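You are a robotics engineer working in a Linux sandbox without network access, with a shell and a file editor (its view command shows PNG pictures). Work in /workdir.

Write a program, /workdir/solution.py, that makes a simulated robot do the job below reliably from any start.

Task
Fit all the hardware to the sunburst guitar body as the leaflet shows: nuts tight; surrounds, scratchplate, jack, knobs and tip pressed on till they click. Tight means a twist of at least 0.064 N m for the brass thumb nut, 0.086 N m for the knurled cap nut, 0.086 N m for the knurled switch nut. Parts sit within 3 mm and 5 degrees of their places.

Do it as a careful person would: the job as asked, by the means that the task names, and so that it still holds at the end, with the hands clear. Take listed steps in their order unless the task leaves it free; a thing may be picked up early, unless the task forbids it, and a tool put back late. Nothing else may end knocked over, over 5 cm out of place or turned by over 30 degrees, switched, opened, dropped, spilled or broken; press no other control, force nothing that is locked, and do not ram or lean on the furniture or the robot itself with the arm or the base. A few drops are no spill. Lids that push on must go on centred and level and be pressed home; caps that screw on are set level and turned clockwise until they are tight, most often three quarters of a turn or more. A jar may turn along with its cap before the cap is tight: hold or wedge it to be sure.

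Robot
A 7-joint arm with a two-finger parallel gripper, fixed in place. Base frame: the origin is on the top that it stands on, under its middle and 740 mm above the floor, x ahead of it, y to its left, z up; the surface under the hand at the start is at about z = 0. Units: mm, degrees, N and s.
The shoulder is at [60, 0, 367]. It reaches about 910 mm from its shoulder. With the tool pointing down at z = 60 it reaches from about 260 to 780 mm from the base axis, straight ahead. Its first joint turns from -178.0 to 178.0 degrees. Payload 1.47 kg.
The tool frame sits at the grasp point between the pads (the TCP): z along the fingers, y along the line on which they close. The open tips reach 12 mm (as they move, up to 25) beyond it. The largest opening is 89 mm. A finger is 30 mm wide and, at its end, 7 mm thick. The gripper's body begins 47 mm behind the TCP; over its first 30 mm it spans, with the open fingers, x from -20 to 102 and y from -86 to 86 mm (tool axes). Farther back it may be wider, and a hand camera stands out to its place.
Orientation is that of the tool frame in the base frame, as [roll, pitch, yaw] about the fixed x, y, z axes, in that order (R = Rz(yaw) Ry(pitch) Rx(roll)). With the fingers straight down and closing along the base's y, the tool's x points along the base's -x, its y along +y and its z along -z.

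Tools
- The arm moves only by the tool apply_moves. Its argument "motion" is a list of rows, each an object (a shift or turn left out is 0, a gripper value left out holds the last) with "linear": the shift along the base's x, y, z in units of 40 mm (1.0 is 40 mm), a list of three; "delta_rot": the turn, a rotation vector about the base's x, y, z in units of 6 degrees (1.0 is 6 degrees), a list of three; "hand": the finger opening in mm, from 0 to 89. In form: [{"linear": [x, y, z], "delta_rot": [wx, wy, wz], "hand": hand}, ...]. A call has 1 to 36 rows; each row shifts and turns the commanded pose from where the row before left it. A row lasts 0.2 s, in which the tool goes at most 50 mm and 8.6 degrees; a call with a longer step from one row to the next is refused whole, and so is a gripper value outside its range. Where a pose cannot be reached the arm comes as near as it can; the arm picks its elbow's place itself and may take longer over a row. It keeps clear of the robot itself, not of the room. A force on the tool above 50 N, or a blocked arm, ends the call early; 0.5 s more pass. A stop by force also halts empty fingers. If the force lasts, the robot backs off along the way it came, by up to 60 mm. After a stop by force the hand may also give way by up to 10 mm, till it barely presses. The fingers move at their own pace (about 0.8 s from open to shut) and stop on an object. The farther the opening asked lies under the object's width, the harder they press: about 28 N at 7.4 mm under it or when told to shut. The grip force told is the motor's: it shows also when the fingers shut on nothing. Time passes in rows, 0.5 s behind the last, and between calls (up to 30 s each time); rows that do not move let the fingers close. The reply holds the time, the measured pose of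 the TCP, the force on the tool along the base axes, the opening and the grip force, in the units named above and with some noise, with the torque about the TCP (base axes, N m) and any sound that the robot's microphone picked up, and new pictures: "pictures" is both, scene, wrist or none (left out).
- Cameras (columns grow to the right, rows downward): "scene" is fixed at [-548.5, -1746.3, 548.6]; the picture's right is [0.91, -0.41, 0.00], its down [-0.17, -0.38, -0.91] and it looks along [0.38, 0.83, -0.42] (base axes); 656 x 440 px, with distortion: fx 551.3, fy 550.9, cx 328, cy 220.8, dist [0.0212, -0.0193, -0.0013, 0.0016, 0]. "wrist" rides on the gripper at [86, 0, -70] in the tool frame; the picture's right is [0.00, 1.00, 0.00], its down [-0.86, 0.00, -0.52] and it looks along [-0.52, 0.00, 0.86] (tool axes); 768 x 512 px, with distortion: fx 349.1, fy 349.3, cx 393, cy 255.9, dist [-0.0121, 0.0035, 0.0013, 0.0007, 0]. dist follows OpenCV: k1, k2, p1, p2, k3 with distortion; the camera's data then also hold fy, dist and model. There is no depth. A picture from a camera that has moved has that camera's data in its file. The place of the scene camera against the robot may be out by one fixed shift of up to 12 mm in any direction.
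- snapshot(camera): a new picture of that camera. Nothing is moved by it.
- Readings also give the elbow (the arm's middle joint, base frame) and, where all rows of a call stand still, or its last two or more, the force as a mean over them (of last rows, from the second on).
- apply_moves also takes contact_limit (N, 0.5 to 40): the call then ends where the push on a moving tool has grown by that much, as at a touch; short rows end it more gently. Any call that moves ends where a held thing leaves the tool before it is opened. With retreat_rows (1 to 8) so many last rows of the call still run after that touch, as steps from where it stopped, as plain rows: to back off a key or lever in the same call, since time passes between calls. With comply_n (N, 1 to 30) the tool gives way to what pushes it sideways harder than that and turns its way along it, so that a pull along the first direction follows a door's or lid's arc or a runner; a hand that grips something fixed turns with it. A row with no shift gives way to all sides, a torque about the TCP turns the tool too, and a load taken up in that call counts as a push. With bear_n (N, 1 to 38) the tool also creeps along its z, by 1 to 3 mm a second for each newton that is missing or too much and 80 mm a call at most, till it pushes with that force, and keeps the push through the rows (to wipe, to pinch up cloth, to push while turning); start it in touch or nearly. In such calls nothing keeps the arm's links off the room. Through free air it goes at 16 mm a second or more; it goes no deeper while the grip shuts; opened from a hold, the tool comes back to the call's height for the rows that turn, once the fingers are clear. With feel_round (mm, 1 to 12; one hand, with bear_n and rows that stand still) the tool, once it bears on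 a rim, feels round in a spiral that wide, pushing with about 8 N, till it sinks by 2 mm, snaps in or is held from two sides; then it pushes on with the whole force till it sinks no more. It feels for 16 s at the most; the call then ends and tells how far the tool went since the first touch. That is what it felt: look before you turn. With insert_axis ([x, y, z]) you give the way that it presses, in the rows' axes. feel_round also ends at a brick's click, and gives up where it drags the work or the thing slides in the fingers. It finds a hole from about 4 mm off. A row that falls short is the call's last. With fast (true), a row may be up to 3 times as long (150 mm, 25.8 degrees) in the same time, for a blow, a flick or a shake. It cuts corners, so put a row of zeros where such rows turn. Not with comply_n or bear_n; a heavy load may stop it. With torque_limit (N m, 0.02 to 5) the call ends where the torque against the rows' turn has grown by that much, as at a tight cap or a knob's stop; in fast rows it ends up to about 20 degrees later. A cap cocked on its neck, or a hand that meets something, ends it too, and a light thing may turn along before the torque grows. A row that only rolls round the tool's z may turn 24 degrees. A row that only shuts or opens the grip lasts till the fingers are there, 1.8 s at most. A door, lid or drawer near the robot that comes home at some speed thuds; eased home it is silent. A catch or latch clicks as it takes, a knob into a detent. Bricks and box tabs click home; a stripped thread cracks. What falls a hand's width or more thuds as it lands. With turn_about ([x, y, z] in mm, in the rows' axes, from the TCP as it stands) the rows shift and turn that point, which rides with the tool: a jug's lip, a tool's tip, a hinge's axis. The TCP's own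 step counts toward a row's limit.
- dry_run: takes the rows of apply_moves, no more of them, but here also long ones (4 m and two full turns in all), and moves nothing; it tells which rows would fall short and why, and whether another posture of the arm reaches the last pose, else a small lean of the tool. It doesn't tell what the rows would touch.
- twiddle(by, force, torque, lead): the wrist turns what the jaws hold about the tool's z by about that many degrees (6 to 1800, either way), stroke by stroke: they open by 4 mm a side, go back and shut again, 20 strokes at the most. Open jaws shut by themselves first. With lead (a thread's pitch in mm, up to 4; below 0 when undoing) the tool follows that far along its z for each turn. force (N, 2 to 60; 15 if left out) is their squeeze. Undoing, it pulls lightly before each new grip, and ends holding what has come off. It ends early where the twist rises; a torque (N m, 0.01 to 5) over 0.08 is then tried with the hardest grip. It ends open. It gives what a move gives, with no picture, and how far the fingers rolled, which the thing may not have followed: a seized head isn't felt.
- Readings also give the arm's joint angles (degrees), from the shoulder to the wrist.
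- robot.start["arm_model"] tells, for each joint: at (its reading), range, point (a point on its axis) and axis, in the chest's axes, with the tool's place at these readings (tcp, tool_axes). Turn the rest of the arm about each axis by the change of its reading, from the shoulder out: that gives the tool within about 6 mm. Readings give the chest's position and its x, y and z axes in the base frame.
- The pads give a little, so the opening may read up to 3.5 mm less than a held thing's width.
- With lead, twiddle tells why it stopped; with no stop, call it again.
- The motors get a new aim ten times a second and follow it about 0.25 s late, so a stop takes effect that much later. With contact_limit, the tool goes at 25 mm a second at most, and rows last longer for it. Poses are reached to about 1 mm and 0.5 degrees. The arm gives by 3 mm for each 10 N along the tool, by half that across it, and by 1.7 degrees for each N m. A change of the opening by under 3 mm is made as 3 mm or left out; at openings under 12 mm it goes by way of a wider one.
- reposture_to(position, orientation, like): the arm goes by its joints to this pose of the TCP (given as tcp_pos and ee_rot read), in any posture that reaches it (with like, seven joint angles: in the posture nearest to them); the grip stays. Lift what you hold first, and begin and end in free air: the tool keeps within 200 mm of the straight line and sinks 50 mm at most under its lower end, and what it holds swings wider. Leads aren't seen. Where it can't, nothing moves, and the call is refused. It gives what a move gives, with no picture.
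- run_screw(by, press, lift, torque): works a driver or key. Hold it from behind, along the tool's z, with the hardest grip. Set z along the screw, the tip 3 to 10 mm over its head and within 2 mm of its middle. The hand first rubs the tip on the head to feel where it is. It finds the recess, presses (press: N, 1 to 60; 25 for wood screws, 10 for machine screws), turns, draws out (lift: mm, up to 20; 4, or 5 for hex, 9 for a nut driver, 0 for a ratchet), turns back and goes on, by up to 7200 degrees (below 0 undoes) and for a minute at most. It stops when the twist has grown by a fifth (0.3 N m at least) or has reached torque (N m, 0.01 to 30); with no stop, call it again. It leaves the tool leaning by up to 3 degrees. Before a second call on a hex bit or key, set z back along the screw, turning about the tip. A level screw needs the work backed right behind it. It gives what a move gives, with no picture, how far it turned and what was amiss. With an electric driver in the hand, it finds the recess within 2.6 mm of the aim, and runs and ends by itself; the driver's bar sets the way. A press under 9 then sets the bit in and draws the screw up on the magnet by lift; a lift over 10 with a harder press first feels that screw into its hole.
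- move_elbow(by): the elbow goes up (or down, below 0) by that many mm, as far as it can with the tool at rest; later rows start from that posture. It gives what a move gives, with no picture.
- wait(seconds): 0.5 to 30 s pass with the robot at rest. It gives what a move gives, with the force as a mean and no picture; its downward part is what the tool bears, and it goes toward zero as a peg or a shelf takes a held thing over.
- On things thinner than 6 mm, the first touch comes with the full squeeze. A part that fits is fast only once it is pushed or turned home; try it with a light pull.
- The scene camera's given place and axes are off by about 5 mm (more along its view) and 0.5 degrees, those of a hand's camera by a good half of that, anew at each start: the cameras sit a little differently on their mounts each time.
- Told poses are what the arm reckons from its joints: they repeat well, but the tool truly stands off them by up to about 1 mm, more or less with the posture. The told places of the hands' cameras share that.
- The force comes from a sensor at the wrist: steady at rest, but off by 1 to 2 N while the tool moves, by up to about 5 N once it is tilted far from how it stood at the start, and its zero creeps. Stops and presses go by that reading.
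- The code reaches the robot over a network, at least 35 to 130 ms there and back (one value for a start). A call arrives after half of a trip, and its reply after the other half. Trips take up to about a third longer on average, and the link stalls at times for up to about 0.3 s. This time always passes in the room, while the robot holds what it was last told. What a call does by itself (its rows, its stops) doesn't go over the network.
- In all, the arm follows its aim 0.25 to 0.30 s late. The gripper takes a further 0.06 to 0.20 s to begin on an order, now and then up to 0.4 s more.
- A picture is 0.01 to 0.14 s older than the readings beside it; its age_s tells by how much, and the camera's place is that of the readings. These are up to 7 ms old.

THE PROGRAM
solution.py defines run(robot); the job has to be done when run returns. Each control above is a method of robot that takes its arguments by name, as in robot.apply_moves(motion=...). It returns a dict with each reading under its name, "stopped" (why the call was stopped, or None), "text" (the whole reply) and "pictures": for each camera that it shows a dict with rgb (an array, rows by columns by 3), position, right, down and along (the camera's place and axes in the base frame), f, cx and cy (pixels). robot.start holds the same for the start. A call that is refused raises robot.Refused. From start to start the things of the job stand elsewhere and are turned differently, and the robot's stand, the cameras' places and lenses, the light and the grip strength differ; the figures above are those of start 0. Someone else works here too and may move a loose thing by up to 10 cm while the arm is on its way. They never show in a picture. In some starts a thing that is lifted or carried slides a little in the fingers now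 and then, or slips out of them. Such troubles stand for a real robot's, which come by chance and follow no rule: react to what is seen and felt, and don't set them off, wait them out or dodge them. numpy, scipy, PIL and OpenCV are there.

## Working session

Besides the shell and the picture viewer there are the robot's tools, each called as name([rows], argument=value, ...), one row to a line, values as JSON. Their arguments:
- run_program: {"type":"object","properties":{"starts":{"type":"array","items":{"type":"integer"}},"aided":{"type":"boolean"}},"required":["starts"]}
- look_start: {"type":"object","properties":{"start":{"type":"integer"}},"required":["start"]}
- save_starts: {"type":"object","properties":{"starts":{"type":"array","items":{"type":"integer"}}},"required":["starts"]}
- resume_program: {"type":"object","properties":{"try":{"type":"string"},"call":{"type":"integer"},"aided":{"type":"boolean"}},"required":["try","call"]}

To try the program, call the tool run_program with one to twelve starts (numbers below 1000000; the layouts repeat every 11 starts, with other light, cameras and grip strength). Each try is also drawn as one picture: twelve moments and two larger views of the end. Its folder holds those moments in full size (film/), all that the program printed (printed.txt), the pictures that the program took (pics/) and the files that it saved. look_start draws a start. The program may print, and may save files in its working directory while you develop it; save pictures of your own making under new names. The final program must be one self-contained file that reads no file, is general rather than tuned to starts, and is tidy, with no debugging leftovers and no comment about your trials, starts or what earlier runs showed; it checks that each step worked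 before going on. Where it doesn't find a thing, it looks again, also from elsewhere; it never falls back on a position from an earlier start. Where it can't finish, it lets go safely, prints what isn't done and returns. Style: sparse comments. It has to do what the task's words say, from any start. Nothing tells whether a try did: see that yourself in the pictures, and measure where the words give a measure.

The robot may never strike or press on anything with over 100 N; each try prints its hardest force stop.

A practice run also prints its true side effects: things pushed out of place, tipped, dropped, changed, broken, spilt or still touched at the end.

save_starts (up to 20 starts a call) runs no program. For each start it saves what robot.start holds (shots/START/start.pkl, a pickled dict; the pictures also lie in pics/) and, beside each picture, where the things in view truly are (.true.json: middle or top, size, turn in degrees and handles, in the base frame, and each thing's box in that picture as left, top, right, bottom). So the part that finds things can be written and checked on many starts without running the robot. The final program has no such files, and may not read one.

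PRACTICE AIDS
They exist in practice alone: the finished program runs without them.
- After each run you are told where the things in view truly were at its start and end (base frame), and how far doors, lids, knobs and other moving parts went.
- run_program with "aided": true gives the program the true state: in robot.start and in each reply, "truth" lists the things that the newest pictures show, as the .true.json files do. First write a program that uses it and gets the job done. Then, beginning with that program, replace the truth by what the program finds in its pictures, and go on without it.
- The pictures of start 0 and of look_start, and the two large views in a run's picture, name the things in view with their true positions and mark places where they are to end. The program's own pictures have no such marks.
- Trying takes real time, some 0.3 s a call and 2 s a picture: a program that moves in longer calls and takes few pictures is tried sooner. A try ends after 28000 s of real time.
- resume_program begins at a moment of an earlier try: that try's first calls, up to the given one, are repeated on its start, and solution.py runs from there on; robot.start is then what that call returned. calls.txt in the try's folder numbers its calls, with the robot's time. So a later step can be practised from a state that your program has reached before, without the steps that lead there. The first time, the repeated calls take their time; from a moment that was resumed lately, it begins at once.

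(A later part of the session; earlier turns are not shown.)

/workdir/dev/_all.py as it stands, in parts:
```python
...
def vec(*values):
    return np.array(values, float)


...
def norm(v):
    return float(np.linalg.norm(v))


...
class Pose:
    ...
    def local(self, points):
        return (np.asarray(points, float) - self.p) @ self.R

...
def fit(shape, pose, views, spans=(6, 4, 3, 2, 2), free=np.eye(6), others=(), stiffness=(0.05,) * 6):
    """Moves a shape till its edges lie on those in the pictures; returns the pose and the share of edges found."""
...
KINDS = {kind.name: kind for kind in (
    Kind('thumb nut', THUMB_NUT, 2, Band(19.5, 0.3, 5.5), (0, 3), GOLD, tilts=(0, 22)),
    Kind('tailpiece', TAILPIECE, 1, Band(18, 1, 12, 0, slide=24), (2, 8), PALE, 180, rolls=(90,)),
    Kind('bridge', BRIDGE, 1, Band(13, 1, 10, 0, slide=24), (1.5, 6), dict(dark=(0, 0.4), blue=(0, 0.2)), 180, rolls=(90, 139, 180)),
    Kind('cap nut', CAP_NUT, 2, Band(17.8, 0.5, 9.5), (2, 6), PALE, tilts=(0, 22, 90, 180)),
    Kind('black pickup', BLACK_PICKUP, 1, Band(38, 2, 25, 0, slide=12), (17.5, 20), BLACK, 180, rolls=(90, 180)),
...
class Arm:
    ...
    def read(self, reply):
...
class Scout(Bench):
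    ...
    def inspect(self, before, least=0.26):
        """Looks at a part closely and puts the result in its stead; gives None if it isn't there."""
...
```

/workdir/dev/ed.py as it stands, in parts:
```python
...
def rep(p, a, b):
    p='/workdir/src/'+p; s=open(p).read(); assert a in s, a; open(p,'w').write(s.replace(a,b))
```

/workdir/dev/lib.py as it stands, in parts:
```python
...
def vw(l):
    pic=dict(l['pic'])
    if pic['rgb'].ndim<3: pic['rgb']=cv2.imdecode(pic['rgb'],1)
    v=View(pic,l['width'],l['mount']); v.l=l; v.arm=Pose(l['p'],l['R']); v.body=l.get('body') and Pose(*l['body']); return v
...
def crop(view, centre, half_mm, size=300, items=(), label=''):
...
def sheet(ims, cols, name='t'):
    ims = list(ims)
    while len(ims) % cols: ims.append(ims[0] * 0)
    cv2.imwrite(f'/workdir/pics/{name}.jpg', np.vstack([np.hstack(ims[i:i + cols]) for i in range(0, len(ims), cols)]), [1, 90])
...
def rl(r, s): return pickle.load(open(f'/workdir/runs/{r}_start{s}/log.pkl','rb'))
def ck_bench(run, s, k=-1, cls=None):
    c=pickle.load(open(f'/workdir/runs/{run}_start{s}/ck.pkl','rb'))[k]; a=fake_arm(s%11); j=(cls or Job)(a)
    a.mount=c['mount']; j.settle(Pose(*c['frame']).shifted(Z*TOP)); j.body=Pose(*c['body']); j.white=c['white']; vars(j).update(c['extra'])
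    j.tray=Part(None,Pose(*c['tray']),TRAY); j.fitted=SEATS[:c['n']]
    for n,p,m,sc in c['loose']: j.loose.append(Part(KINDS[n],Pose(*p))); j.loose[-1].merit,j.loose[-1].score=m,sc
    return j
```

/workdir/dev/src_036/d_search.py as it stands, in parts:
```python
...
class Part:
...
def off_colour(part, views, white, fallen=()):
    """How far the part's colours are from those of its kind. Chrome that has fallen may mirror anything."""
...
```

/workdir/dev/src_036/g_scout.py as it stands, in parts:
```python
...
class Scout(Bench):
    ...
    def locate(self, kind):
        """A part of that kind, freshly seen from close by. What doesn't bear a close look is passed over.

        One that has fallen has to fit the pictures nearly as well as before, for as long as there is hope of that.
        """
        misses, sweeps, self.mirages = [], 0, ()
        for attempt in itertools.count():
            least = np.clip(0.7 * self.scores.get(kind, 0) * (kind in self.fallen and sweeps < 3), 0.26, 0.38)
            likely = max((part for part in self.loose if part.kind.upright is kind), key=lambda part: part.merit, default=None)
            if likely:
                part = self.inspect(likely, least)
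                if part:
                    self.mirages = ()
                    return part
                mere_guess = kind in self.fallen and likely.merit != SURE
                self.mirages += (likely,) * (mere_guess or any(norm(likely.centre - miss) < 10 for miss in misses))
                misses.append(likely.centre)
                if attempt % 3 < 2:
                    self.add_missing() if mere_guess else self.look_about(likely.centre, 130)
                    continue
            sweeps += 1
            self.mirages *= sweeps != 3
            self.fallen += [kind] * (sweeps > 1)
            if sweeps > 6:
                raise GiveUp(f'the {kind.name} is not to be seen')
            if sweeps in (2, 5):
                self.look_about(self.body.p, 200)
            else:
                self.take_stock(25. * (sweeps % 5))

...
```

```bash
cd /workdir; for s in 56 61; do echo "=== $s"; grep -v '^  take \|spot_guitar\|GOT\|look_about' runs/036_start$s/out.txt | cut -c1-130 | sed 's/add_missing gold knob.178.  74.  53..m1.6/add_missing/; s/surround.-175. -236.    4..m2.8//' | awk -v s=$s '(s==56 && /== jack t1462/) || (s==61 && /== surround t1256/) {f=1} f' | head -75; done
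```

```text
=== 56
== jack t1462 real 1425
  inspect v199 jack  [383.7 113.8  10.6] t0 s0.47 
  INJECTED drop jack [ 93.3  72.1 160.7] 17.2
  add_missing  jack[39. 45. 56.]m1.4
== jack t1534 real 1515
  inspect v212 jack  [39.3 44.7 55.7] t57 s0.44 [true-est [-0.7  0.8 -0.7] t60]
  lay [-270.4 -109.4   14.9] t0
  inspect v216 jack  [-269.8 -109.5   10.6] t0 s0.48 
  lay [-270.1 -110.1   11.2] t0
  OK jack
== tip t1677 real 1619
  inspect v223 tip  [231.9 126.2   6.2] t87 s0.50 [true-est [-0.1  0.1 -0.2] t90]
  lay [ 409.7 -230.3    6.4] t87
  inspect v229 tip  [ 408.5 -230.2    5.9] t89 s0.48 [true-est [-0.3  0.   0.1] t90]
  lay [ 429.7 -230.4    9.2] t10
  inspect v233 tip  [ 430.9 -227.5    8.5] t0 s0.47 [true-est [0.3 0.5 0.5] t0]
  INJECTED drop tip [179.   59.7 131.7] 3.9
  add_missing  tip[160.  71.  51.]m1.1
== tip t1872 real 1783
  inspect v246 tip  [160.4  71.   51.1] t88 s0.43 [true-est [-0.1  0.5 -0.1] t90]
  !! lay t1957 v247: the part has left the fingers
  add_missing  tip[ 411. -160.    9.]m1.1
== tip t1984 real 1873
  inspect v256 tip  [ 410.2 -161.     8.5] t0 s0.44 [true-est [-0.7  0.9  0.5] t0]
  lay [ 410.4 -230.1    8.5] t0
  inspect v260 tip  [ 411.  -229.6    8.5] t0 s0.46 [true-est [0.1 0.5 0.5] t0]
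  lay [ 409.4 -230.1    8.4] t0
  OK tip
== nickel pickup t2086 real 1952
  inspect v265 nickel pickup  [-434.5  -69.4   12.7] t0 s0.41 [true-est [0.2 0.4 0.3] t0]
  lay [-350.9 -189.8   12.8] t0
  inspect v269 nickel pickup  [-350.  -189.6   12.7] t0 s0.37 [true-est [-0.2 -0.6  0.3] t0]
  lay [-350.5  150.5   12.6] t0
  inspect v273 nickel pickup  [-349.7  150.1   12.7] t0 s0.38 [true-est [-1.7 -0.3  0.3] t0]
== nickel pickup t2211 real 2036
  inspect v278 nickel pickup  [-350.1  149.9   12.7] t0 s0.38 [true-est [-1.3 -0.1  0.3] t0]
  lay [-349.8  109.6   12.5] t0
  inspect v282 nickel pickup  [-349.4  108.7   12.7] t0 s0.40 [true-est [-0.6  0.2  0.3] t0]
  lay [-350.4 -189.2   12.7] t0
  inspect v286 nickel pickup  [-349.6 -189.9   12.7] t0 s0.38 [true-est [-0.7 -0.3  0.3] t0]
== nickel pickup t2318 real 2108
  inspect v291 nickel pickup  [-349.6 -189.8   12.7] t0 s0.38 [true-est [-0.6 -0.4  0.3] t0]
  lay [-351.  -190.4   12.8] t0
  inspect v295 nickel pickup  [-350.3 -190.6   12.7] t0 s0.38 [true-est [-1.  -0.6  0.3] t0]
  lay [-350.8  150.9   12.9] t0
  inspect v299 nickel pickup  [-349.8  149.9   12.7] t0 s0.37 [true-est [-0.6 -0.1  0.3] t0]
== nickel pickup t2425 real 2184
  inspect v304 nickel pickup  [-349.7  150.1   12.7] t0 s0.42 [true-est [-0.7 -0.3  0.3] t0]
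  lay [-349.8  109.9   13.1] t0
  inspect v308 nickel pickup  [-349.8  109.3   12.7] t0 s0.39 [true-est [-1.2 -0.5  0.3] t0]
  lay [-351.  -190.1   13. ] t0
  inspect v312 nickel pickup  [-350.3 -190.6   12.7] t0 s0.40 [true-est [-0.9 -0.6  0.3] t0]
== nickel pickup t2529 real 2255
  inspect v317 nickel pickup  [-350.2 -190.6   12.7] t0 s0.42 [true-est [-1.  -0.7  0.3] t0]
  !! leave t2557 v318: the part has left the fingers
  add_missing  nickel pickup[-350. -191.   13.]m1.5
== nickel pickup t2585 real 2299
  inspect v329 nickel pickup  [-349.8 -191.2   12.7] t0 s0.40 [true-est [-0.4 -0.   0.3] t0]
  lay [-350.5 -189.8   13.1] t0
  inspect v335 nickel pickup  [-349.8 -190.5   12.7] t0 s0.41 [true-est [-0.4  0.3  0.3] t0]
  lay [-350.4  149.    12.9] t0
  inspect v341 nickel pickup  [-350.4  148.7   12.7] t0 s0.37 [true-est [-1.   0.1  0.3] t0]
== nickel pickup t2731 real 2401
  inspect v348 nickel pickup  [-350.6  148.7   12.7] t0 s0.38 [true-est [-0.8  0.1  0.3] t0]
  lay [-350.5  109.9   12.6] t0
  inspect v354 nickel pickup  [-350.2  109.2   12.7] t0 s0.40 [true-est [-0.8 -0.4  0.3] t0]
  lay [-350.6 -190.1   13.1] t0
  inspect v360 nickel pickup  [-350.2 -190.9   12.7] t0 s0.39 [true-est [-1.  -0.3  0.3] t0]
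== nickel pickup t2875 real 2502
  inspect v367 nickel pickup  [-350.  -190.9   12.7] t0 s0.39 [true-est [-1.2 -0.3  0.3] t0]
  lay [-351.5 -190.2   13.2] t0
  inspect v373 nickel pickup  [-350.8 -190.3   12.7] t0 s0.42 [true-est [-0.5  0.1  0.3] t0]
  !! lay t2968 v374: the part has left the fingers
  add_missing  nickel pickup[-401.  -49.   18.]m2.1
== nickel pickup t2997 real 2596
=== 61
== surround t1256 real 1310
  inspect v172 surround  [-266.9 -239.3    4. ] t0 s0.70 [true-est [-0.6 -0.7  0. ] t0]
  INJECTED drop surround [-266.1 -236.7  146.4] 38.1
  add_missing surround[-428. -166.    4.]m2.9 gold knob[178.  74.  53.]m1.6 surround[-268. -218.    4.]m3.9 tailpiece[-155. -150. 
== surround t1345 real 1386
  inspect v185 surround  [-268.  -217.4    4. ] t0 s0.66 [true-est [-0.9 -0.1  0. ] t0]
  lay [-270.3   69.6    4.3] t0
  OK surround
== jack t1415 real 1437
  inspect v190 jack  [ 490.6 -181.8   10.6] t0 s0.50 [true-est [-0.3 -0.   0.4] t0]
  INJECTED drop jack [188.9  31.6 142.6] 17.6
  add_missing surround[-428. -166.    4.]m2.9 gold knob[178.  74.  53.]m1.6 tailpiece[-155. -150.   10.]m1.4 jack[273.  -1.   8.]m
== jack t1484 real 1537
  inspect v203 jack  [272.2   1.1  10.7] t58 s0.37 
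  lay [ 509.9 -330.2   11.5] t0
  inspect v207 jack  [ 510.5 -330.1   10.6] t0 s0.51 [true-est [-0.4 -0.8  0.4] t0]
  lay [ 510.2 -330.1   10.6] t0
  OK jack
== tip t1625 real 1636
  inspect v214 tip  [381.3 158.5   6.3] t86 s0.45 [true-est [-0.5 -0.6 -0.3] t90]
  lay [ 449.1 -210.3   10.4] t5
  inspect v218 tip  [ 451.2 -210.7    8.5] t0 s0.46 [true-est [-0.3 -0.9  0.5] t0]
  INJECTED drop tip [260.5 -10.1 131.9] 4.5
  add_missing surround[-428. -166.    4.]m2.9 gold knob[178.  74.  53.]m1.6 tailpiece[-155. -150.   10.]m1.4 tip[261. -71.   6.]m1
== tip t1751 real 1765
  inspect v231 tip  [261.4 -70.8   6.3] t87 s0.48 [true-est [-0.6 -0.2 -0.3] t90]
  nudge tip 10 at [261.4 -70.8   6.3]
  add_missing surround[-428. -166.    4.]m2.9 gold knob[178.  74.  53.]m1.6 tailpiece[-155. -150.   10.]m1.4 tip[262. -67.   6.]m1
== tip t1882 real 1903
  inspect v242 tip  [262.4 -67.2   6.1] t88 s0.51 [true-est [-0.2  0.5 -0.1] t90]
  nudge tip 11 at [262.4 -67.2   6.1]
  add_missing surround[-428. -166.    4.]m2.9 gold knob[178.  74.  53.]m1.6 tailpiece[-155. -150.   10.]m1.4 tip[261. -66.   7.]m1
== tip t2012 real 2043
  inspect v253 tip  [262.6 -67.3   6.3] t87 s0.50 [true-est [-0.4  0.5 -0.3] t90]
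  nudge tip 12 at [262.6 -67.3   6.3]
  add_missing surround[-428. -166.    4.]m2.9 gold knob[178.  74.  53.]m1.6 tailpiece[-155. -150.   10.]m1.4 tip[260. -66.   7.]m1
== tip t2143 real 2192
  inspect v264 tip  [262.  -67.    6.3] t86 s0.51 [true-est [-0.5 -0.4 -0.3] t90]
  nudge tip 13 at [262.  -67.    6.3]
  add_missing surround[-428. -166.    4.]m2.9 gold knob[178.  74.  53.]m1.6 tailpiece[-155. -150.   10.]m1.4 tip[261. -53.   7.]m1
== tip t2274 real 2345
  inspect v275 tip  [262.6 -54.3   6.1] t88 s0.49 [true-est [-0.5  0.2 -0.1] t90]
  lay [ 510.4 -230.2   11.4] t9
  inspect v279 tip  [ 511.2 -227.     8.5] t0 s0.46 [true-est [-0.1 -0.7  0.5] t0]
  lay [ 510.6 -230.     8.5] t0
  OK tip
== nickel pickup t2414 real 2438
  inspect v284 nickel pickup  [-382.7   85.1   12.7] t0 s0.43 [true-est [-0.6 -0.4  0.3] t0]
  INJECTED drop nickel pickup [-154.7   94.   163.6] 30.5
  add_missing surround[-428. -166.    4.]m2.9 gold knob[178.  74.  53.]m1.6 tailpiece[-155. -150.   10.]m1.4 nickel pickup[-271.  
== nickel pickup t2483 real 2497
  inspect v297 nickel pickup ROLL1 [-275.9   68.2   12.7] t0 s0.32 [true-est [-65.9  82.5   6.3] t90]
  !! take t2541 v298: the fingers missed the nickel pickup
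== nickel pickup t2551 real 2540
  inspect v305 nickel pickup ROLL1 [-271.7   71.8   12.7] t0 s0.33 [true-est [-70.1  78.9   6.3] t90]
  !! take t2596 v306: the fingers missed the nickel pickup
== nickel pickup t2606 real 2581
  inspect v313 nickel pickup GONE
  add_missing surround[-428. -166.    4.]m2.9 gold knob[178.  74.  53.]m1.6 tailpiece[-155. -150.   10.]m1.4 nickel pickup[-341.  
  inspect v322 nickel pickup ROLL0 [-341.2  150.6   18.6] t0 s0.42 [true-est [-0.6  0.1  0.4] t90]
  lay [369.3 230.3  14.1] t90
  inspect v328 nickel pickup  [370.  229.7  12.7] t0 s0.40 [true-est [-0.1 -0.5  0.3] t0]
  lay [369.9 229.8  12.8] t0
  OK nickel pickup
real time 2725
```

```bash
cd /workdir; cat src/d_search.py | sed -n 1,45p; sed -n 155,277p src/d_search.py; cat dev/t_insp.py
```

```text
# ---------------------------------------------------------------- finding the loose parts

SURE = 9.  # the merit of a part that was seen from close by or laid down


class Part:
    def __init__(self, kind, pose, shape=None):
        self.kind, self.shape, self.pose = kind, shape or kind.shape, pose
        self.score = self.merit = 0.

    @property
    def centre(self):
        return self.pose(self.shape.centre)

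    @property
    def skin(self):
        return self.pose(self.shape.skin)

    @property
    def foot(self):
        return self.pose(self.shape.points)[:, 2].min()


def nearest_views(views, point, count=4):
    seeing = [view for view in views if view.clearance(view.project(point)) > 8 * view.scale(point)]
    return sorted(seeing, key=lambda view: norm(view.pose.p - point))[:count]


def cues(points, views, white):
    """For each cue, the share of the points' looks that show it. White is the bench's own colour."""
    found = [np.zeros((0, 4))]
    for view, chosen in zip(views, points):
        pixels = view.project(chosen)
        pixels = pixels[view.clearance(pixels) > 2]
        if len(pixels):
            colour = view.sample(pixels[None], view.rgb)[0] + 5.
            red, green, blue = np.log(colour / white).T
            found.append(np.c_[blue - green < -0.33, blue - green > 0.45, red - green > 0.19, colour[:, 1] < 0.45 * view.grey])
    found = np.vstack(found)
    return dict(zip(('warm', 'blue', 'red', 'dark'), found.sum(0) / max(len(found), 1)))


def off_colour(part, views, white, fallen=()):
            if len(kept) < count and all(norm((guess[1] - other[1])[:2]) > 4 for other in kept):
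                kept.append(guess)
        return [guess[2] for guess in kept]


def turns(kind, tilt):
    if kind.period:
        return [turn(Z, yaw) for yaw in range(0, kind.period, 5)]
    return [turn(Z, side) @ turn(Y, tilt) for side in range(0, 360, 360 if tilt % 180 == 0 else 15 if 45 < tilt < 135 else 45)]


def refine(part, views, loose, spans=(5, 4, 3, 2, 2), others=()):
    """Fits the part to the pictures; unless it is loose it keeps its tilt."""
    if part.kind.period:
        spins = np.eye(3) if loose else [Z]
    else:
        spins = part.pose.R.T[:2] if loose else np.zeros((0, 3))
    free = np.vstack([np.eye(6)[:3], np.c_[np.zeros((len(spins), 3)), spins]])
    part.pose, part.score = fit(part.shape, part.pose, views, spans, free, others, (0.05,) * 3 + (0.02,) * 3)
    return part


def polish(part, views, fallen=False):
    """Fits a part afresh from many starts. It counts as level unless a tilt fits clearly better; a long one only after a fall."""
    kind, centre = part.kind, part.centre
    if kind.period:
        R, sight = turn(Z, part.pose.yaw), unit(np.mean([view.pose.p for view in views], 0) - centre)
        length = R[:, kind.long_axis]
        slopes = [(heading(length) + side, tilt) for side in range(0, 360, 90) for tilt in (12, 27)] + [(heading(part.pose.axis), part.pose.tilt)]
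        ways = [(R, step * sign, False) for step in (4 * R @ X, 5 * R @ Y, 9 * length, 4 * sight) for sign in (1, -1)]
        ways += [(R @ turn(Z, spin), 0, False) for spin in range(0, kind.period, 180)]
        ways += [(turn(turn(Z, side) @ Y, tilt) @ R, 0, True) for side, tilt in slopes if fallen]
    else:
        slopes = [(heading(part.pose.axis), part.pose.tilt)]
        for tilt in kind.slants(fallen):
            slopes += [(0, tilt)] if tilt % 180 == 0 else itertools.product(range(0, 360, 30 if 45 < tilt < 135 else 60), (tilt - 8, tilt + 7))
        ways = [(turn(Z, side) @ turn(Y, tilt), 0, 1 < tilt < 179) for side, tilt in slopes]
    guesses = []
    for loose, count in ((False, 3), (True, 6)):
        starts = [Part(kind, Pose(centre + step - R @ part.shape.centre, R)) for R, step, free in ways if free == loose]
        starts = sorted((refine(start, views, loose, (8, 6, 4)) for start in starts), key=lambda guess: -guess.score)
        guesses += [(refine(guess, views, loose, (4, 3, 2, 2)), loose) for guess in starts[:count]]
    best = max(guesses, key=lambda guess: guess[0].score * (guess[0].foot > -2.5 or 0.7)
               * (7 < guess[0].pose.tilt < 173 if guess[1] else 1.12))[0]
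    if not kind.period:
        best.pose.R = turn(Z, heading(best.pose.axis)) @ turn(Y, best.pose.tilt)
    return best


def recognise(part, views):
    """Fits a long part that has fallen in every way that it may lie."""
    kind, way, guesses = part.kind.upright, heading(part.pose.R[:, part.kind.long_axis]), []
    for form in [kind] + kind.toppled:
        R = part.pose.R if form is part.kind else turn(Z, way - 90 * form.long_axis)
        guesses.append(polish(Part(form, Pose(part.centre - R @ form.shape.centre, R)), views, True))
    return max(guesses, key=lambda guess: guess.score * (1.1 if guess.pose.tilt < 1 else 1))


def tell_faces(part, views):
    """A box-like part fits the pictures either way up; the marks on its top tell which is right."""
    kind, R = part.kind.upright, part.pose.R
    overturned = kind.toppled[-1]

    def marked(guess):
        if guess.kind is overturned:
            return 0.55 if kind.shape is BRIDGE else 0.2
        pose = guess.pose @ guess.shape.pose if guess.kind.righting else guess.pose
        return fit(kind.marks, pose, views, (3, 2, 2), np.eye(6)[:3], [(guess.shape, guess.pose)], (3,) * 6)[1]

    if part.kind not in (kind, overturned) and part.kind.righting != BY_THE_ENDS:
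        return part
    forms = ((kind, R), (overturned, R)) if part.kind in (kind, overturned) else ((part.kind, R), (part.kind, R @ turn(Z, 180)))
    return max((refine(Part(form, Pose(part.centre - R @ form.shape.centre, R)), views, part.pose.tilt > 1) for form, R in forms), key=marked)


def orient(battery, views, white):
    """Turns the battery's pose end for end if the end that should be orange is the bluer one."""
    ends = (battery.pose(level(inside(box(8, 16, x), 2), battery.shape.high[2])) for x in (14.5, -17.5))
    front, back = (cues([end] * len(views), views, white)['blue'] for end in ends)
    if front > back:
        battery.pose = battery.pose @ flat(2 * battery.shape.centre[0], 0, 0, 180)
        refine(battery, views, False, (3, 2, 2))


def appraise(part, views, white, fallen):
    """A part's merit grows with the share and the length of its edges that are found, in the right colours."""
    length = np.mean([view.outline(part.shape, part.pose)[3].sum() for view in views] or [0]) * part.shape.spacing
    doubt = 0.2 + off_colour(part, views, white, fallen) + vec(1, 0.35, 0.1, 0, 0)[len(views)] * (part.kind.upright in fallen)
    part.merit = (part.score - doubt) * length ** 0.3 - 0.15 * np.clip(-2 - part.foot, 0, 5)


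def scan(relief, views, white, wanted, fallen, known, floor, sunk):
    """Finds the wanted kinds, the plainest first. No part lies within another, nor above the floor without a bearer."""
    wanted, found = list(wanted), []

    def free(part, most):
        return all(overlap(part, other) < most for other in known + found) and not (floor and sunk(part))

    def borne(part):
        return part.foot < floor + 6 or any(other.shape.covers(other.pose.local(part.skin - Z * depth)).any()
                                            for other in known + found if other.shape in (TRAY, SCRATCHPLATE) for depth in (1.5, 4))

    for thing in known:
        relief.erase(thing)
    for least in (1.3, 0.7, 0.15):
        guesses = []
        for kind in [form for kind in dict.fromkeys(wanted) for form in [kind] + kind.toppled * (kind in fallen)]:
            tumbled = kind.upright in fallen
            for tilt in kind.slants(tumbled):
                likely = (Part(kind, pose) for pose in relief.propose(kind.shape, turns(kind, tilt), 50))
                likely = (part for part in likely if free(part, 0.35)
                          and off_colour(part, nearest_views(views, part.centre), white, fallen) < 0.25)
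                for part in itertools.islice(likely, 4 * wanted.count(kind.upright) + 4):
                    near = nearest_views(views, part.centre)
                    appraise(refine(part, near, tilt % 180 != 0 or (kind.period and tumbled)), near, white, fallen)
                    part.merit -= 0.08 * (tilt != 0) + 0.4 * (tilt > 45 and kind.mirrors and not tumbled)
                    guesses.append(part)
        for part in sorted(guesses, key=lambda part: -part.merit):
            if part.merit > least + 0.7 * (not borne(part)) and part.kind.upright in wanted and free(part, 0.2):
                wanted.remove(part.kind.upright)
                found.append(part)
                relief.erase(part)
    return found
"replays logged inspects as if the kind had fallen: REGEX MAX runs..."
exec(open('/workdir/dev/lib.py').read())
import re as _re, sys
seen={}
for r in sys.argv[3:]:
    run,s=r.split('_start'); s=int(s)
    L=rl(run,s); j=ck_bench(run,s,0); j.arm.hand=lambda w:0
    for l in open(f'/workdir/runs/{r}/out.txt'):
        m=_re.match(r'  inspect v(\d+) (%s) (ROLL.)? +\[(.*?)\] t(\d+) s(\S+) (.*)'%sys.argv[1],l)
        if not m: continue
        i=int(m[1]); K=KINDS[m[2]]; n=5 if m[3] or 50<int(m[5])<130 else 3
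        E=[L[k] for k in range(i-n+1,i+1) if L[k]['tag']=='inspect']
        c=j.frame(np.array(m[4].split(),float))
        T=[t for e in E for t in (e['truth'] or []) if TN.get(t['name'])==K.name and norm(vec(*t['centre'])-c)<15]
        T=T[0] if T else dict(tilt=-1,centre=c); key=(K.name,T['tilt'],s); seen[key]=seen.get(key,0)+1
        if seen[key]>int(sys.argv[2]): continue
        V=[vw(e) for e in E]; calls=[V[:3],V[3:]]; j.look_round=lambda *a:calls.pop(0); j.body=Pose(*E[0]['body'])
        p=Part(K,Pose(c-K.shape.centre)); j.loose=[p]; j.fallen=[K]; t=time.time()
        q=j.inspect(p)
        if not q: print(r[4:],i,K.name,T['tilt'],'GONE'); continue
        up=q.pose.R@(q.shape.pose.R if q.kind.righting else np.eye(3))@Z
        print(r[4:],i,K.name,'true',T['tilt'],'est',round(angle(up,Z)),'t%.0f'%q.pose.tilt,f's{q.score:.2f}',(q.centre-T['centre']).round(),f'{time.time()-t:.0f}s',flush=True)
```

```bash
cd /workdir; cat dev/lib.py dev/ed.py; cat > /tmp/e1.py <<'E'
exec(open('/workdir/dev/ed.py').read())
rep('g_scout.py',"self.mirages += (likely,) * (mere_guess or any(norm(likely.centre - miss) < 10 for miss in misses))",
"if mere_guess or any(norm(likely.centre - miss) < 10 for miss in misses):\n                    self.mirages += (likely,)")
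E
python3 /tmp/e1.py; sed -n 147,177p src/g_scout.py; cat /tmp/v3.py
```

```text
import glob, pickle, json, time, os
_src = ''.join(open(f).read() for f in sorted(glob.glob('/workdir/src/*.py')))
_src=_src.replace('self.spacing, solids = spacing, list(solids)','self.solids=solids; self.spacing, solids = spacing, list(solids); self._h=hollows; self._l=list(lines)+([(cone[1],circle(cone[3]))] if cone else [])')
open('/workdir/dev/_all.py','w').write(_src)
exec(compile(_src, '/workdir/dev/_all.py', 'exec'))
def load(path, mount=np.zeros(6)):
    L = pickle.load(open(path, 'rb'))
    return L, [View(l['pic'], l.get('width', 88.8), mount) for l in L]
def vw(l):
    pic=dict(l['pic'])
    if pic['rgb'].ndim<3: pic['rgb']=cv2.imdecode(pic['rgb'],1)
    v=View(pic,l['width'],l['mount']); v.l=l; v.arm=Pose(l['p'],l['R']); v.body=l.get('body') and Pose(*l['body']); return v
def rlog(r): return pickle.load(open(glob.glob(f'/workdir/runs/{r}*/log.pkl')[0],'rb'))
def crop(view, centre, half_mm, size=300, items=(), label=''):
    uv = view.project(centre); k = size / 2 / (half_mm * view.scale(centre))
    M = np.array([[k, 0, size / 2 - k * uv[0]], [0, k, size / 2 - k * uv[1]]])
    im = cv2.warpAffine(view.rgb[:, :, ::-1].copy(), M, (size, size), flags=cv2.INTER_CUBIC)
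    for it in items:
        _, px, _, _ = view.outline(it[0], it[1])
        for p in px @ M[:, :2].T + M[:, 2]:
            cv2.circle(im, (int(p[0] * 16), int(p[1] * 16)), 12, it[2] if len(it) > 2 else (0, 255, 0), -1, cv2.LINE_AA, 4)
    if label: cv2.putText(im, label, (3, 14), 0, .45, (0, 255, 255), 1, cv2.LINE_AA)
    return im
def sheet(ims, cols, name='t'):
    ims = list(ims)
    while len(ims) % cols: ims.append(ims[0] * 0)
    cv2.imwrite(f'/workdir/pics/{name}.jpg', np.vstack([np.hstack(ims[i:i + cols]) for i in range(0, len(ims), cols)]), [1, 90])
np.set_printoptions(suppress=True, precision=2, linewidth=170)
def loadG(path):
    L, V = load(path); m, p, R = L[0]['G']
    for v in V: v.calibrate(m)
    return L, V, Pose(p, R)
def mosaic(V, G, ur, vr, z, cell, grid=100):
    P = plane(G, ur, vr, z - TOP, cell); best = np.zeros(P.shape[:2]); im = np.zeros(P.shape, 'u1')
    for v in V:
        px = v.project(P); d = v.pose.p - P; w = np.minimum(v.clearance(px) / 10, 1) * (d[..., 2] / np.linalg.norm(d, axis=-1)) ** 2 / d[..., 2]
        m = w > best; im[m] = v.sample(px, v.rgb)[m]; best[m] = w[m]
    im = im[::-1, :, ::-1].copy()
    for u in range(math.ceil(ur[0] / grid) * grid, ur[1], grid):
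        for w in range(math.ceil(vr[0] / grid) * grid, vr[1], grid):
            c = (int((u - ur[0]) / cell), int((vr[1] - w) / cell)); cv2.circle(im, c, 1, (0, 255, 0), -1)
            if w < vr[0] + grid: cv2.putText(im, str(u), c, 0, .4, (0, 255, 0))
            if u < ur[0] + grid: cv2.putText(im, str(w), c, 0, .4, (0, 255, 0))
    return im
exec(open('/workdir/dev/common.py').read())
def rims(shape, pose, views, span=3):
    "per rim: outward offset and height offset suggested by the pictures"
    hol = [(z, o) for z0, z1, o in shape._h for z in (z0, z1)]
    for kind, z, o in [('s', z, o) for z0, z1, o in shape.solids for z in (z0, z1)] + [('h',) + h for h in hol] + [('l',) + l for l in shape._l]:
        p, t = resample(o, 1.); p = np.c_[p, np.full(len(p), z)]; n = np.c_[t[:, 1], -t[:, 0], 0 * t[:, 0]]; t = np.c_[t, 0 * t[:, 0]]
        A, b, w = [], [], []
        for v in views:
            way = unit(pose.local(v.pose.p) - p); seen = ~shape.holds(p[:, None] + way[:, None] * shape.MARCH[:, None]).any(1)
            px = v.project(pose(p)); seen &= v.clearance(px) > 2
            if seen.sum() < 3: continue
            nn = unit(v.project(pose(p + .1 * t)) - px)[:, ::-1] * [1, -1]
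            off, wo = v.match(px[seen], nn[seen], span)
            A.append(np.c_[((v.project(pose(p + n)) - px) * nn).sum(1), ((v.project(pose(p + Z)) - px) * nn).sum(1)][seen]); b.append(off); w.append(wo)
        if not A: continue
        A, b, w = np.vstack(A), np.concatenate(b), np.concatenate(w); x = np.zeros(2)
        for _ in range(6):
            ww = w / (1 + ((b - A @ x) / .7) ** 2); x = np.linalg.solve(A.T @ (A * ww[:, None]) + np.eye(2), A.T @ (ww * b))
        print(f'   {kind} z={z} size={np.ptp(o,axis=0)} c={o.mean(0)} n={len(b)} worth={ww.mean():.2f} dr={x[0]:.2f} dz={x[1]:.2f}')
class FakeRobot:
    class Refused(Exception): pass
    def __init__(s, n=0):
        s.start = pickle.load(open(f'/workdir/shots/{n}/start.pkl', 'rb'))
def fake_arm(n=0):
    a = Arm(FakeRobot(n)); a.n = 0
    def jump(j, p): a.joints, a.pose, a.aim = j, p, p; a.n += 1; return True
    def move(*p, **k): a.joints = a.solve(p[-1], a.joints); a.pose = a.aim = p[-1]; return True
    a.jump, a.move, a.look = jump, move, lambda: (a.pose, a.joints, a.n)
    return a
TT = pickle.load(open('/workdir/dev/truth.pkl', 'rb'))
def survey(s):
    L, V, G = loadG(f'/workdir/runs/020_start{s}/log.pkl'); f = f'/workdir/dev/cal{s}.pkl'
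    if not os.path.exists(f):
        m, G, _ = calibrate(V[2:8], G, np.zeros(6)); pickle.dump((m, G.p, G.R), open(f, 'wb'))
    m, p, R = pickle.load(open(f, 'rb'))
    for v in V: v.calibrate(m)
    return V[2:], Pose(p, R)
def best_views(V, c, n=3, margin=12):
    return sorted([v for v in V if v.clearance(v.project(c)) > margin], key=lambda v: norm(v.pose.p - c))[:n]
TN={'brass thumb nut':'thumb nut','knurled cap nut':'cap nut','knurled switch nut':'switch nut','black switch washer':'washer','gold volume knob':'gold knob','black tone knob':'black knob','amber switch tip':'tip','round jack cup':'jack','guitar bridge':'bridge','guitar tailpiece':'tailpiece','nickel humbucker':'nickel pickup','black humbucker':'black pickup','cream pickup surround':'surround','blue block battery':'battery','cream scratchplate':'scratchplate'}
def truth_parts(s):
    T=[dict(t,kind=TN[t['name']]) for t in TT[s%11] if t['name'] in TN]
    if s%11==2: T.append(dict(kind='jack',centre=[274.5,-9,11],tilt=0,yaw=0))
    return T
def fake_bench(s, cls=None):
    V,G=survey(s); a=fake_arm(s); b=(cls or Planner)(a); b.settle(G)
    F,tp,tR,white=pickle.load(open(f'/workdir/dev/found{s}.pkl','rb')); b.white=white; b.tray=Part(None,flat(*tp[:2],0,Pose(tp,tR).yaw),TRAY)
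    b.loose=[Part(KINDS[n],Pose(p,R)) for n,p,R,m in F]
    for p in b.loose:
        if not p.kind.period:
            t=p.pose.tilt; t=0 if t<7 else 180 if t>173 else t; p.pose.R=turn(Z,heading(p.pose.axis))@turn(Y,t)
        b.ground(p)
    return b
def rl(r, s): return pickle.load(open(f'/workdir/runs/{r}_start{s}/log.pkl','rb'))
def ck_bench(run, s, k=-1, cls=None):
    c=pickle.load(open(f'/workdir/runs/{run}_start{s}/ck.pkl','rb'))[k]; a=fake_arm(s%11); j=(cls or Job)(a)
    a.mount=c['mount']; j.settle(Pose(*c['frame']).shifted(Z*TOP)); j.body=Pose(*c['body']); j.white=c['white']; vars(j).update(c['extra'])
    j.tray=Part(None,Pose(*c['tray']),TRAY); j.fitted=SEATS[:c['n']]
    for n,p,m,sc in c['loose']: j.loose.append(Part(KINDS[n],Pose(*p))); j.loose[-1].merit,j.loose[-1].score=m,sc
    return j
def sub(p, a, b, new):
    p='/workdir/src/'+p; s=open(p).read(); i=s.index(a); j=s.index(b,i) if b else len(s); open(p,'w').write(s[:i]+new+s[j:])
def rep(p, a, b):
    p='/workdir/src/'+p; s=open(p).read(); assert a in s, a; open(p,'w').write(s.replace(a,b))

        One that has fallen has to fit the pictures nearly as well as before, for as long as there is hope of that.
        """
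        misses, sweeps, self.mirages = [], 0, ()
        for attempt in itertools.count():
            least = np.clip(0.7 * self.scores.get(kind, 0) * (kind in self.fallen and sweeps < 3), 0.26, 0.38)
            likely = max((part for part in self.loose if part.kind.upright is kind), key=lambda part: part.merit, default=None)
            if likely:
                part = self.inspect(likely, least)
                if part:
                    self.mirages = ()
                    return part
                mere_guess = kind in self.fallen and likely.merit != SURE
                if mere_guess or any(norm(likely.centre - miss) < 10 for miss in misses):
                    self.mirages += (likely,)
                misses.append(likely.centre)
                if attempt % 3 < 2:
                    self.add_missing() if mere_guess else self.look_about(likely.centre, 130)
                    continue
            sweeps += 1
            self.mirages *= sweeps != 3
            self.fallen += [kind] * (sweeps > 1)
            if sweeps > 6:
                raise GiveUp(f'the {kind.name} is not to be seen')
            if sweeps in (2, 5):
                self.look_about(self.body.p, 200)
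            else:
                self.take_stock(25. * (sweeps % 5))

    def landmarks(self, near, reach):
        """What can be seen on the guitar round that point of its frame."""
exec(open('/workdir/dev/lib.py').read())
L=rl('035',49); j=ck_bench('035',49,0)
ims=[]
for i in range(40,44):
    v=vw(L[i]); ims.append(crop(v,j.frame(vec(361,317,7)),80,300,label=f"v{i}"))
for i in (49,50,51,52):
    v=vw(L[i]); ims.append(crop(v,j.frame(vec(424,120,7)),80,300,label=f"v{i}"))
sheet(ims,4)
```

```bash
cd /workdir; cat > /tmp/v4.py <<'E'
exec(open('/workdir/dev/lib.py').read())
ims=[]
def row(s,idx,c,half):
    L=rl('036',s); j=ck_bench('036',s,0)
    for i in idx:
        v=vw(L[i]); ims.append(crop(v,j.frame(vec(*c)),half,240,label=f"{s} v{i} {L[i]['tag']}"))
    for t in L[idx[-1]]['truth'] or []:
        p=j.frame.local(vec(*t['centre']))
        if norm(p-c)<60: print(s,t['name'],p,t.get('tilt'))
row(55,range(46,52),(440,-226,10),35)
row(58,range(56,62),(468,-248,10),35)
row(54,range(63,69),(70,-36,62),70)
row(60,range(44,50),(284,63,10),60)
row(61,range(76,82),(205,2,10),70)
sheet(ims,6)
E
python3 /tmp/v4.py
```

```text
55 brass thumb nut [ 439.75 -227.51   10.  ] 90
58 brass thumb nut [ 467.93 -248.5    10.  ] 90
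61 guitar tailpiece [205.35   0.89  12.  ] 90
```

View /workdir/pics/t.jpg

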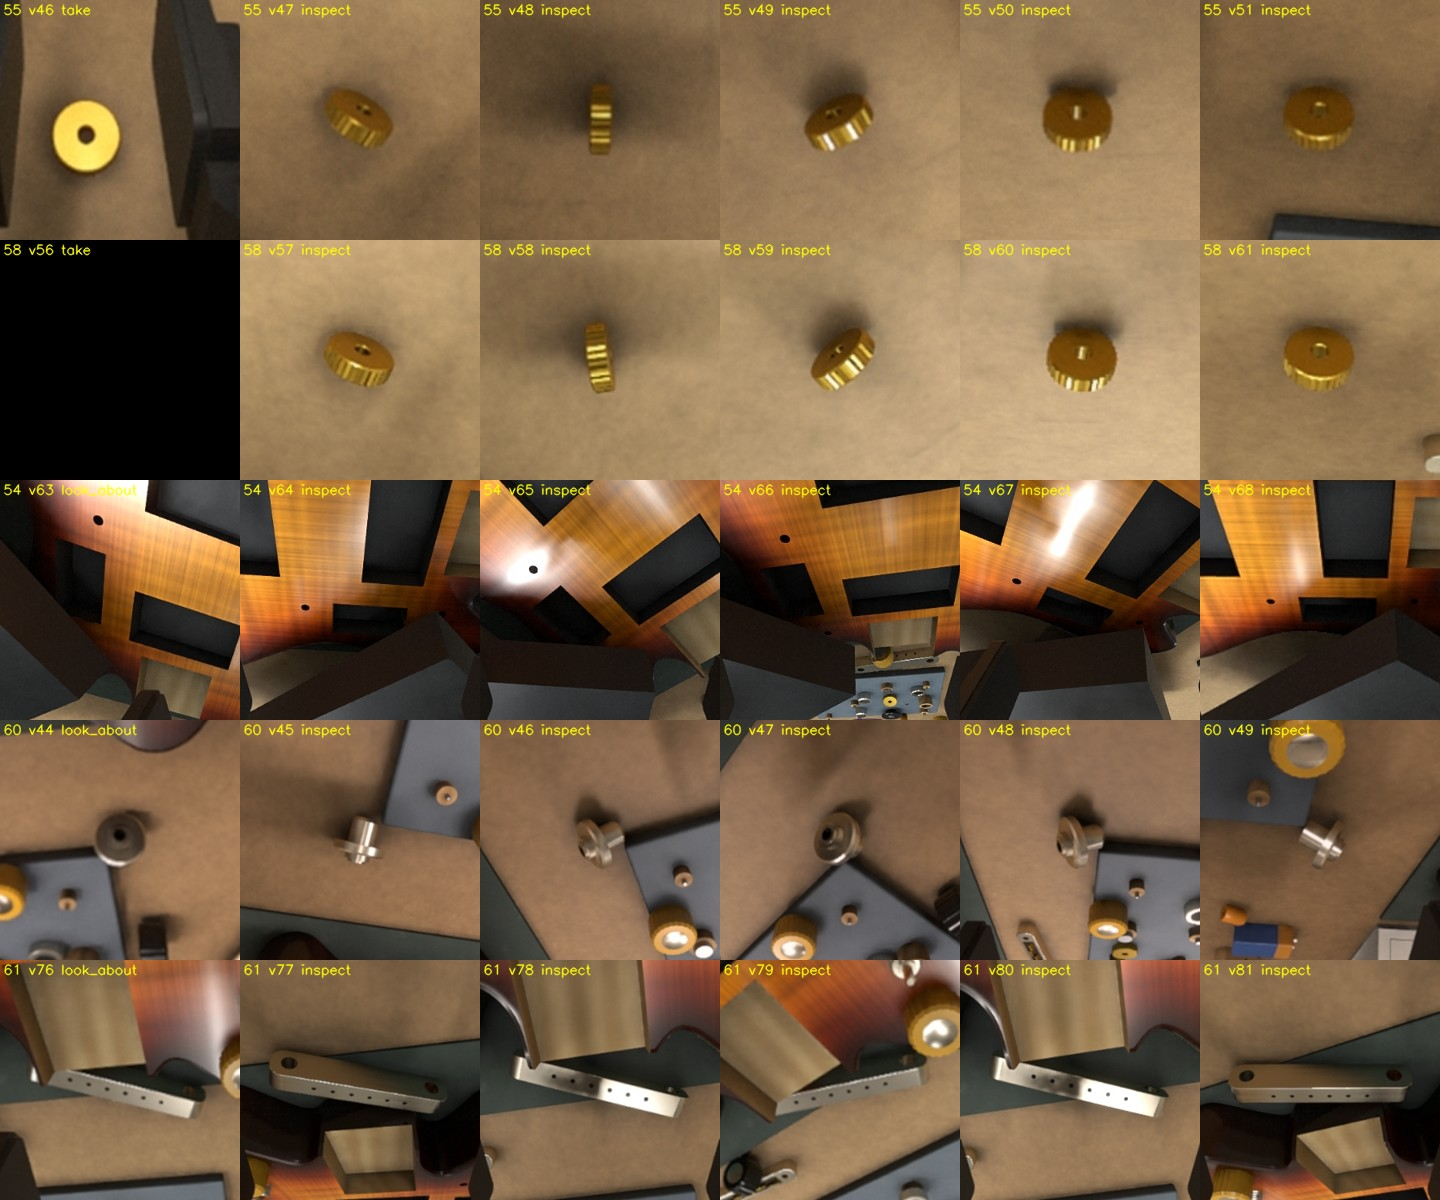

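```bash
cd /workdir; sed -n 45,66p src/d_search.py; cat > /tmp/t7.py <<'E'
exec(open('/workdir/dev/lib.py').read())
def go(s,idx,name,c):
    L=rl('036',s); j=ck_bench('036',s,0); j.arm.hand=lambda w:0; K=KINDS[name]
    V=[vw(L[i]) for i in idx]; calls=[V[:3],V[3:]]; j.look_round=lambda *a:calls.pop(0); j.body=Pose(*L[idx[0]]['body'])
    c=j.frame(vec(*c)); p=Part(K,Pose(c-K.shape.centre)); j.loose=[p]; j.fallen=[K]
    q=j.inspect(p,0.)
    if q: print(s,name,q.kind.righting,j.frame.local(q.centre),'t%.0f'%q.pose.tilt,'s%.2f'%q.score,'off',off_colour(q,V,j.white,j.fallen), [round(fit(q.shape,q.pose,[v],(2,),np.zeros((0,6)))[1],2) for v in V])
    else: print(s,name,None)
go(55,range(47,52),'thumb nut',(440,-226,10))
go(58,range(57,62),'thumb nut',(468,-248,10))
go(54,range(64,69),'bridge',(70,-36,62))
go(60,range(45,50),'jack',(284,63,10))
go(61,range(293,298),'nickel pickup',(-275.9,68.2,12.7))
E
OMP_NUM_THREADS=1 python3 /tmp/t7.py; grep -n "GONE" -B3 runs/036_start59/out.txt | cut -c1-150 | tail -5
```

```text
def off_colour(part, views, white, fallen=()):
    """How far the part's colours are from those of its kind. Chrome that has fallen may mirror anything."""
    shape, kind, points = part.shape, part.kind.upright, []
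    for view in views:
        way = unit(part.pose.local(view.pose.p) - shape.flesh)
        facing = shape.holds(shape.flesh - 2 * way) | shape.holds(shape.flesh - way)
        facing &= ~shape.holds(shape.flesh[:, None] + way[:, None] * shape.MARCH[:, None]).any(1)
        points.append(part.pose(shape.flesh[facing]))
    shares = cues(points, views, white)
    off = sum(max(low - shares[cue], shares[cue] - high, 0) for cue, (low, high) in kind.tints.items())
    return min(off, 0.08) if kind.mirrors and kind in fallen else off


def overlap(a, b):
    """The larger share of either thing that lies within the other."""
    if norm(a.centre - b.centre) > a.shape.radius + b.shape.radius or not len(b.shape.bulk):
        return 0.
    return max(p.shape.covers(p.pose.local(q.pose(q.shape.bulk))).mean() for p, q in ((a, b), (b, a)))


class Relief:
    """The pictures' edges laid over each other on level planes, where a true edge lines up at its own height."""
55 thumb nut None [ 439.55 -226.31    9.72] t89 s0.45 off 0.19810606060606062 [0.34, 0.47, 0.55, 0.44, 0.23]
58 thumb nut None [ 468.51 -248.16    9.73] t89 s0.56 off 0.22894211576846307 [0.62, 0.41, 0.56, 0.48, 0.48]
54 bridge None
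60 jack None [305.94  55.26  13.76] t118 s0.17 off 0.0 [0.1, 0.12, 0.02, 0.14, 0.03]
61 nickel pickup 1 [-275.91   68.17   12.7 ] t0 s0.32 off 0.0 [0.21, 0.12, 0.43, 0.11, 0.03]
92-  add_missing surround[-373. -186.    4.]m2.9 thumb nut[426. -94.  13.]m2.3 thumb nut[511.  70.   3.]m2.4
93-  look_about v158 [509.8  69.6   0. ] missing []
94-== thumb nut t1208 real 1257
95:  inspect v161 thumb nut GONE
```

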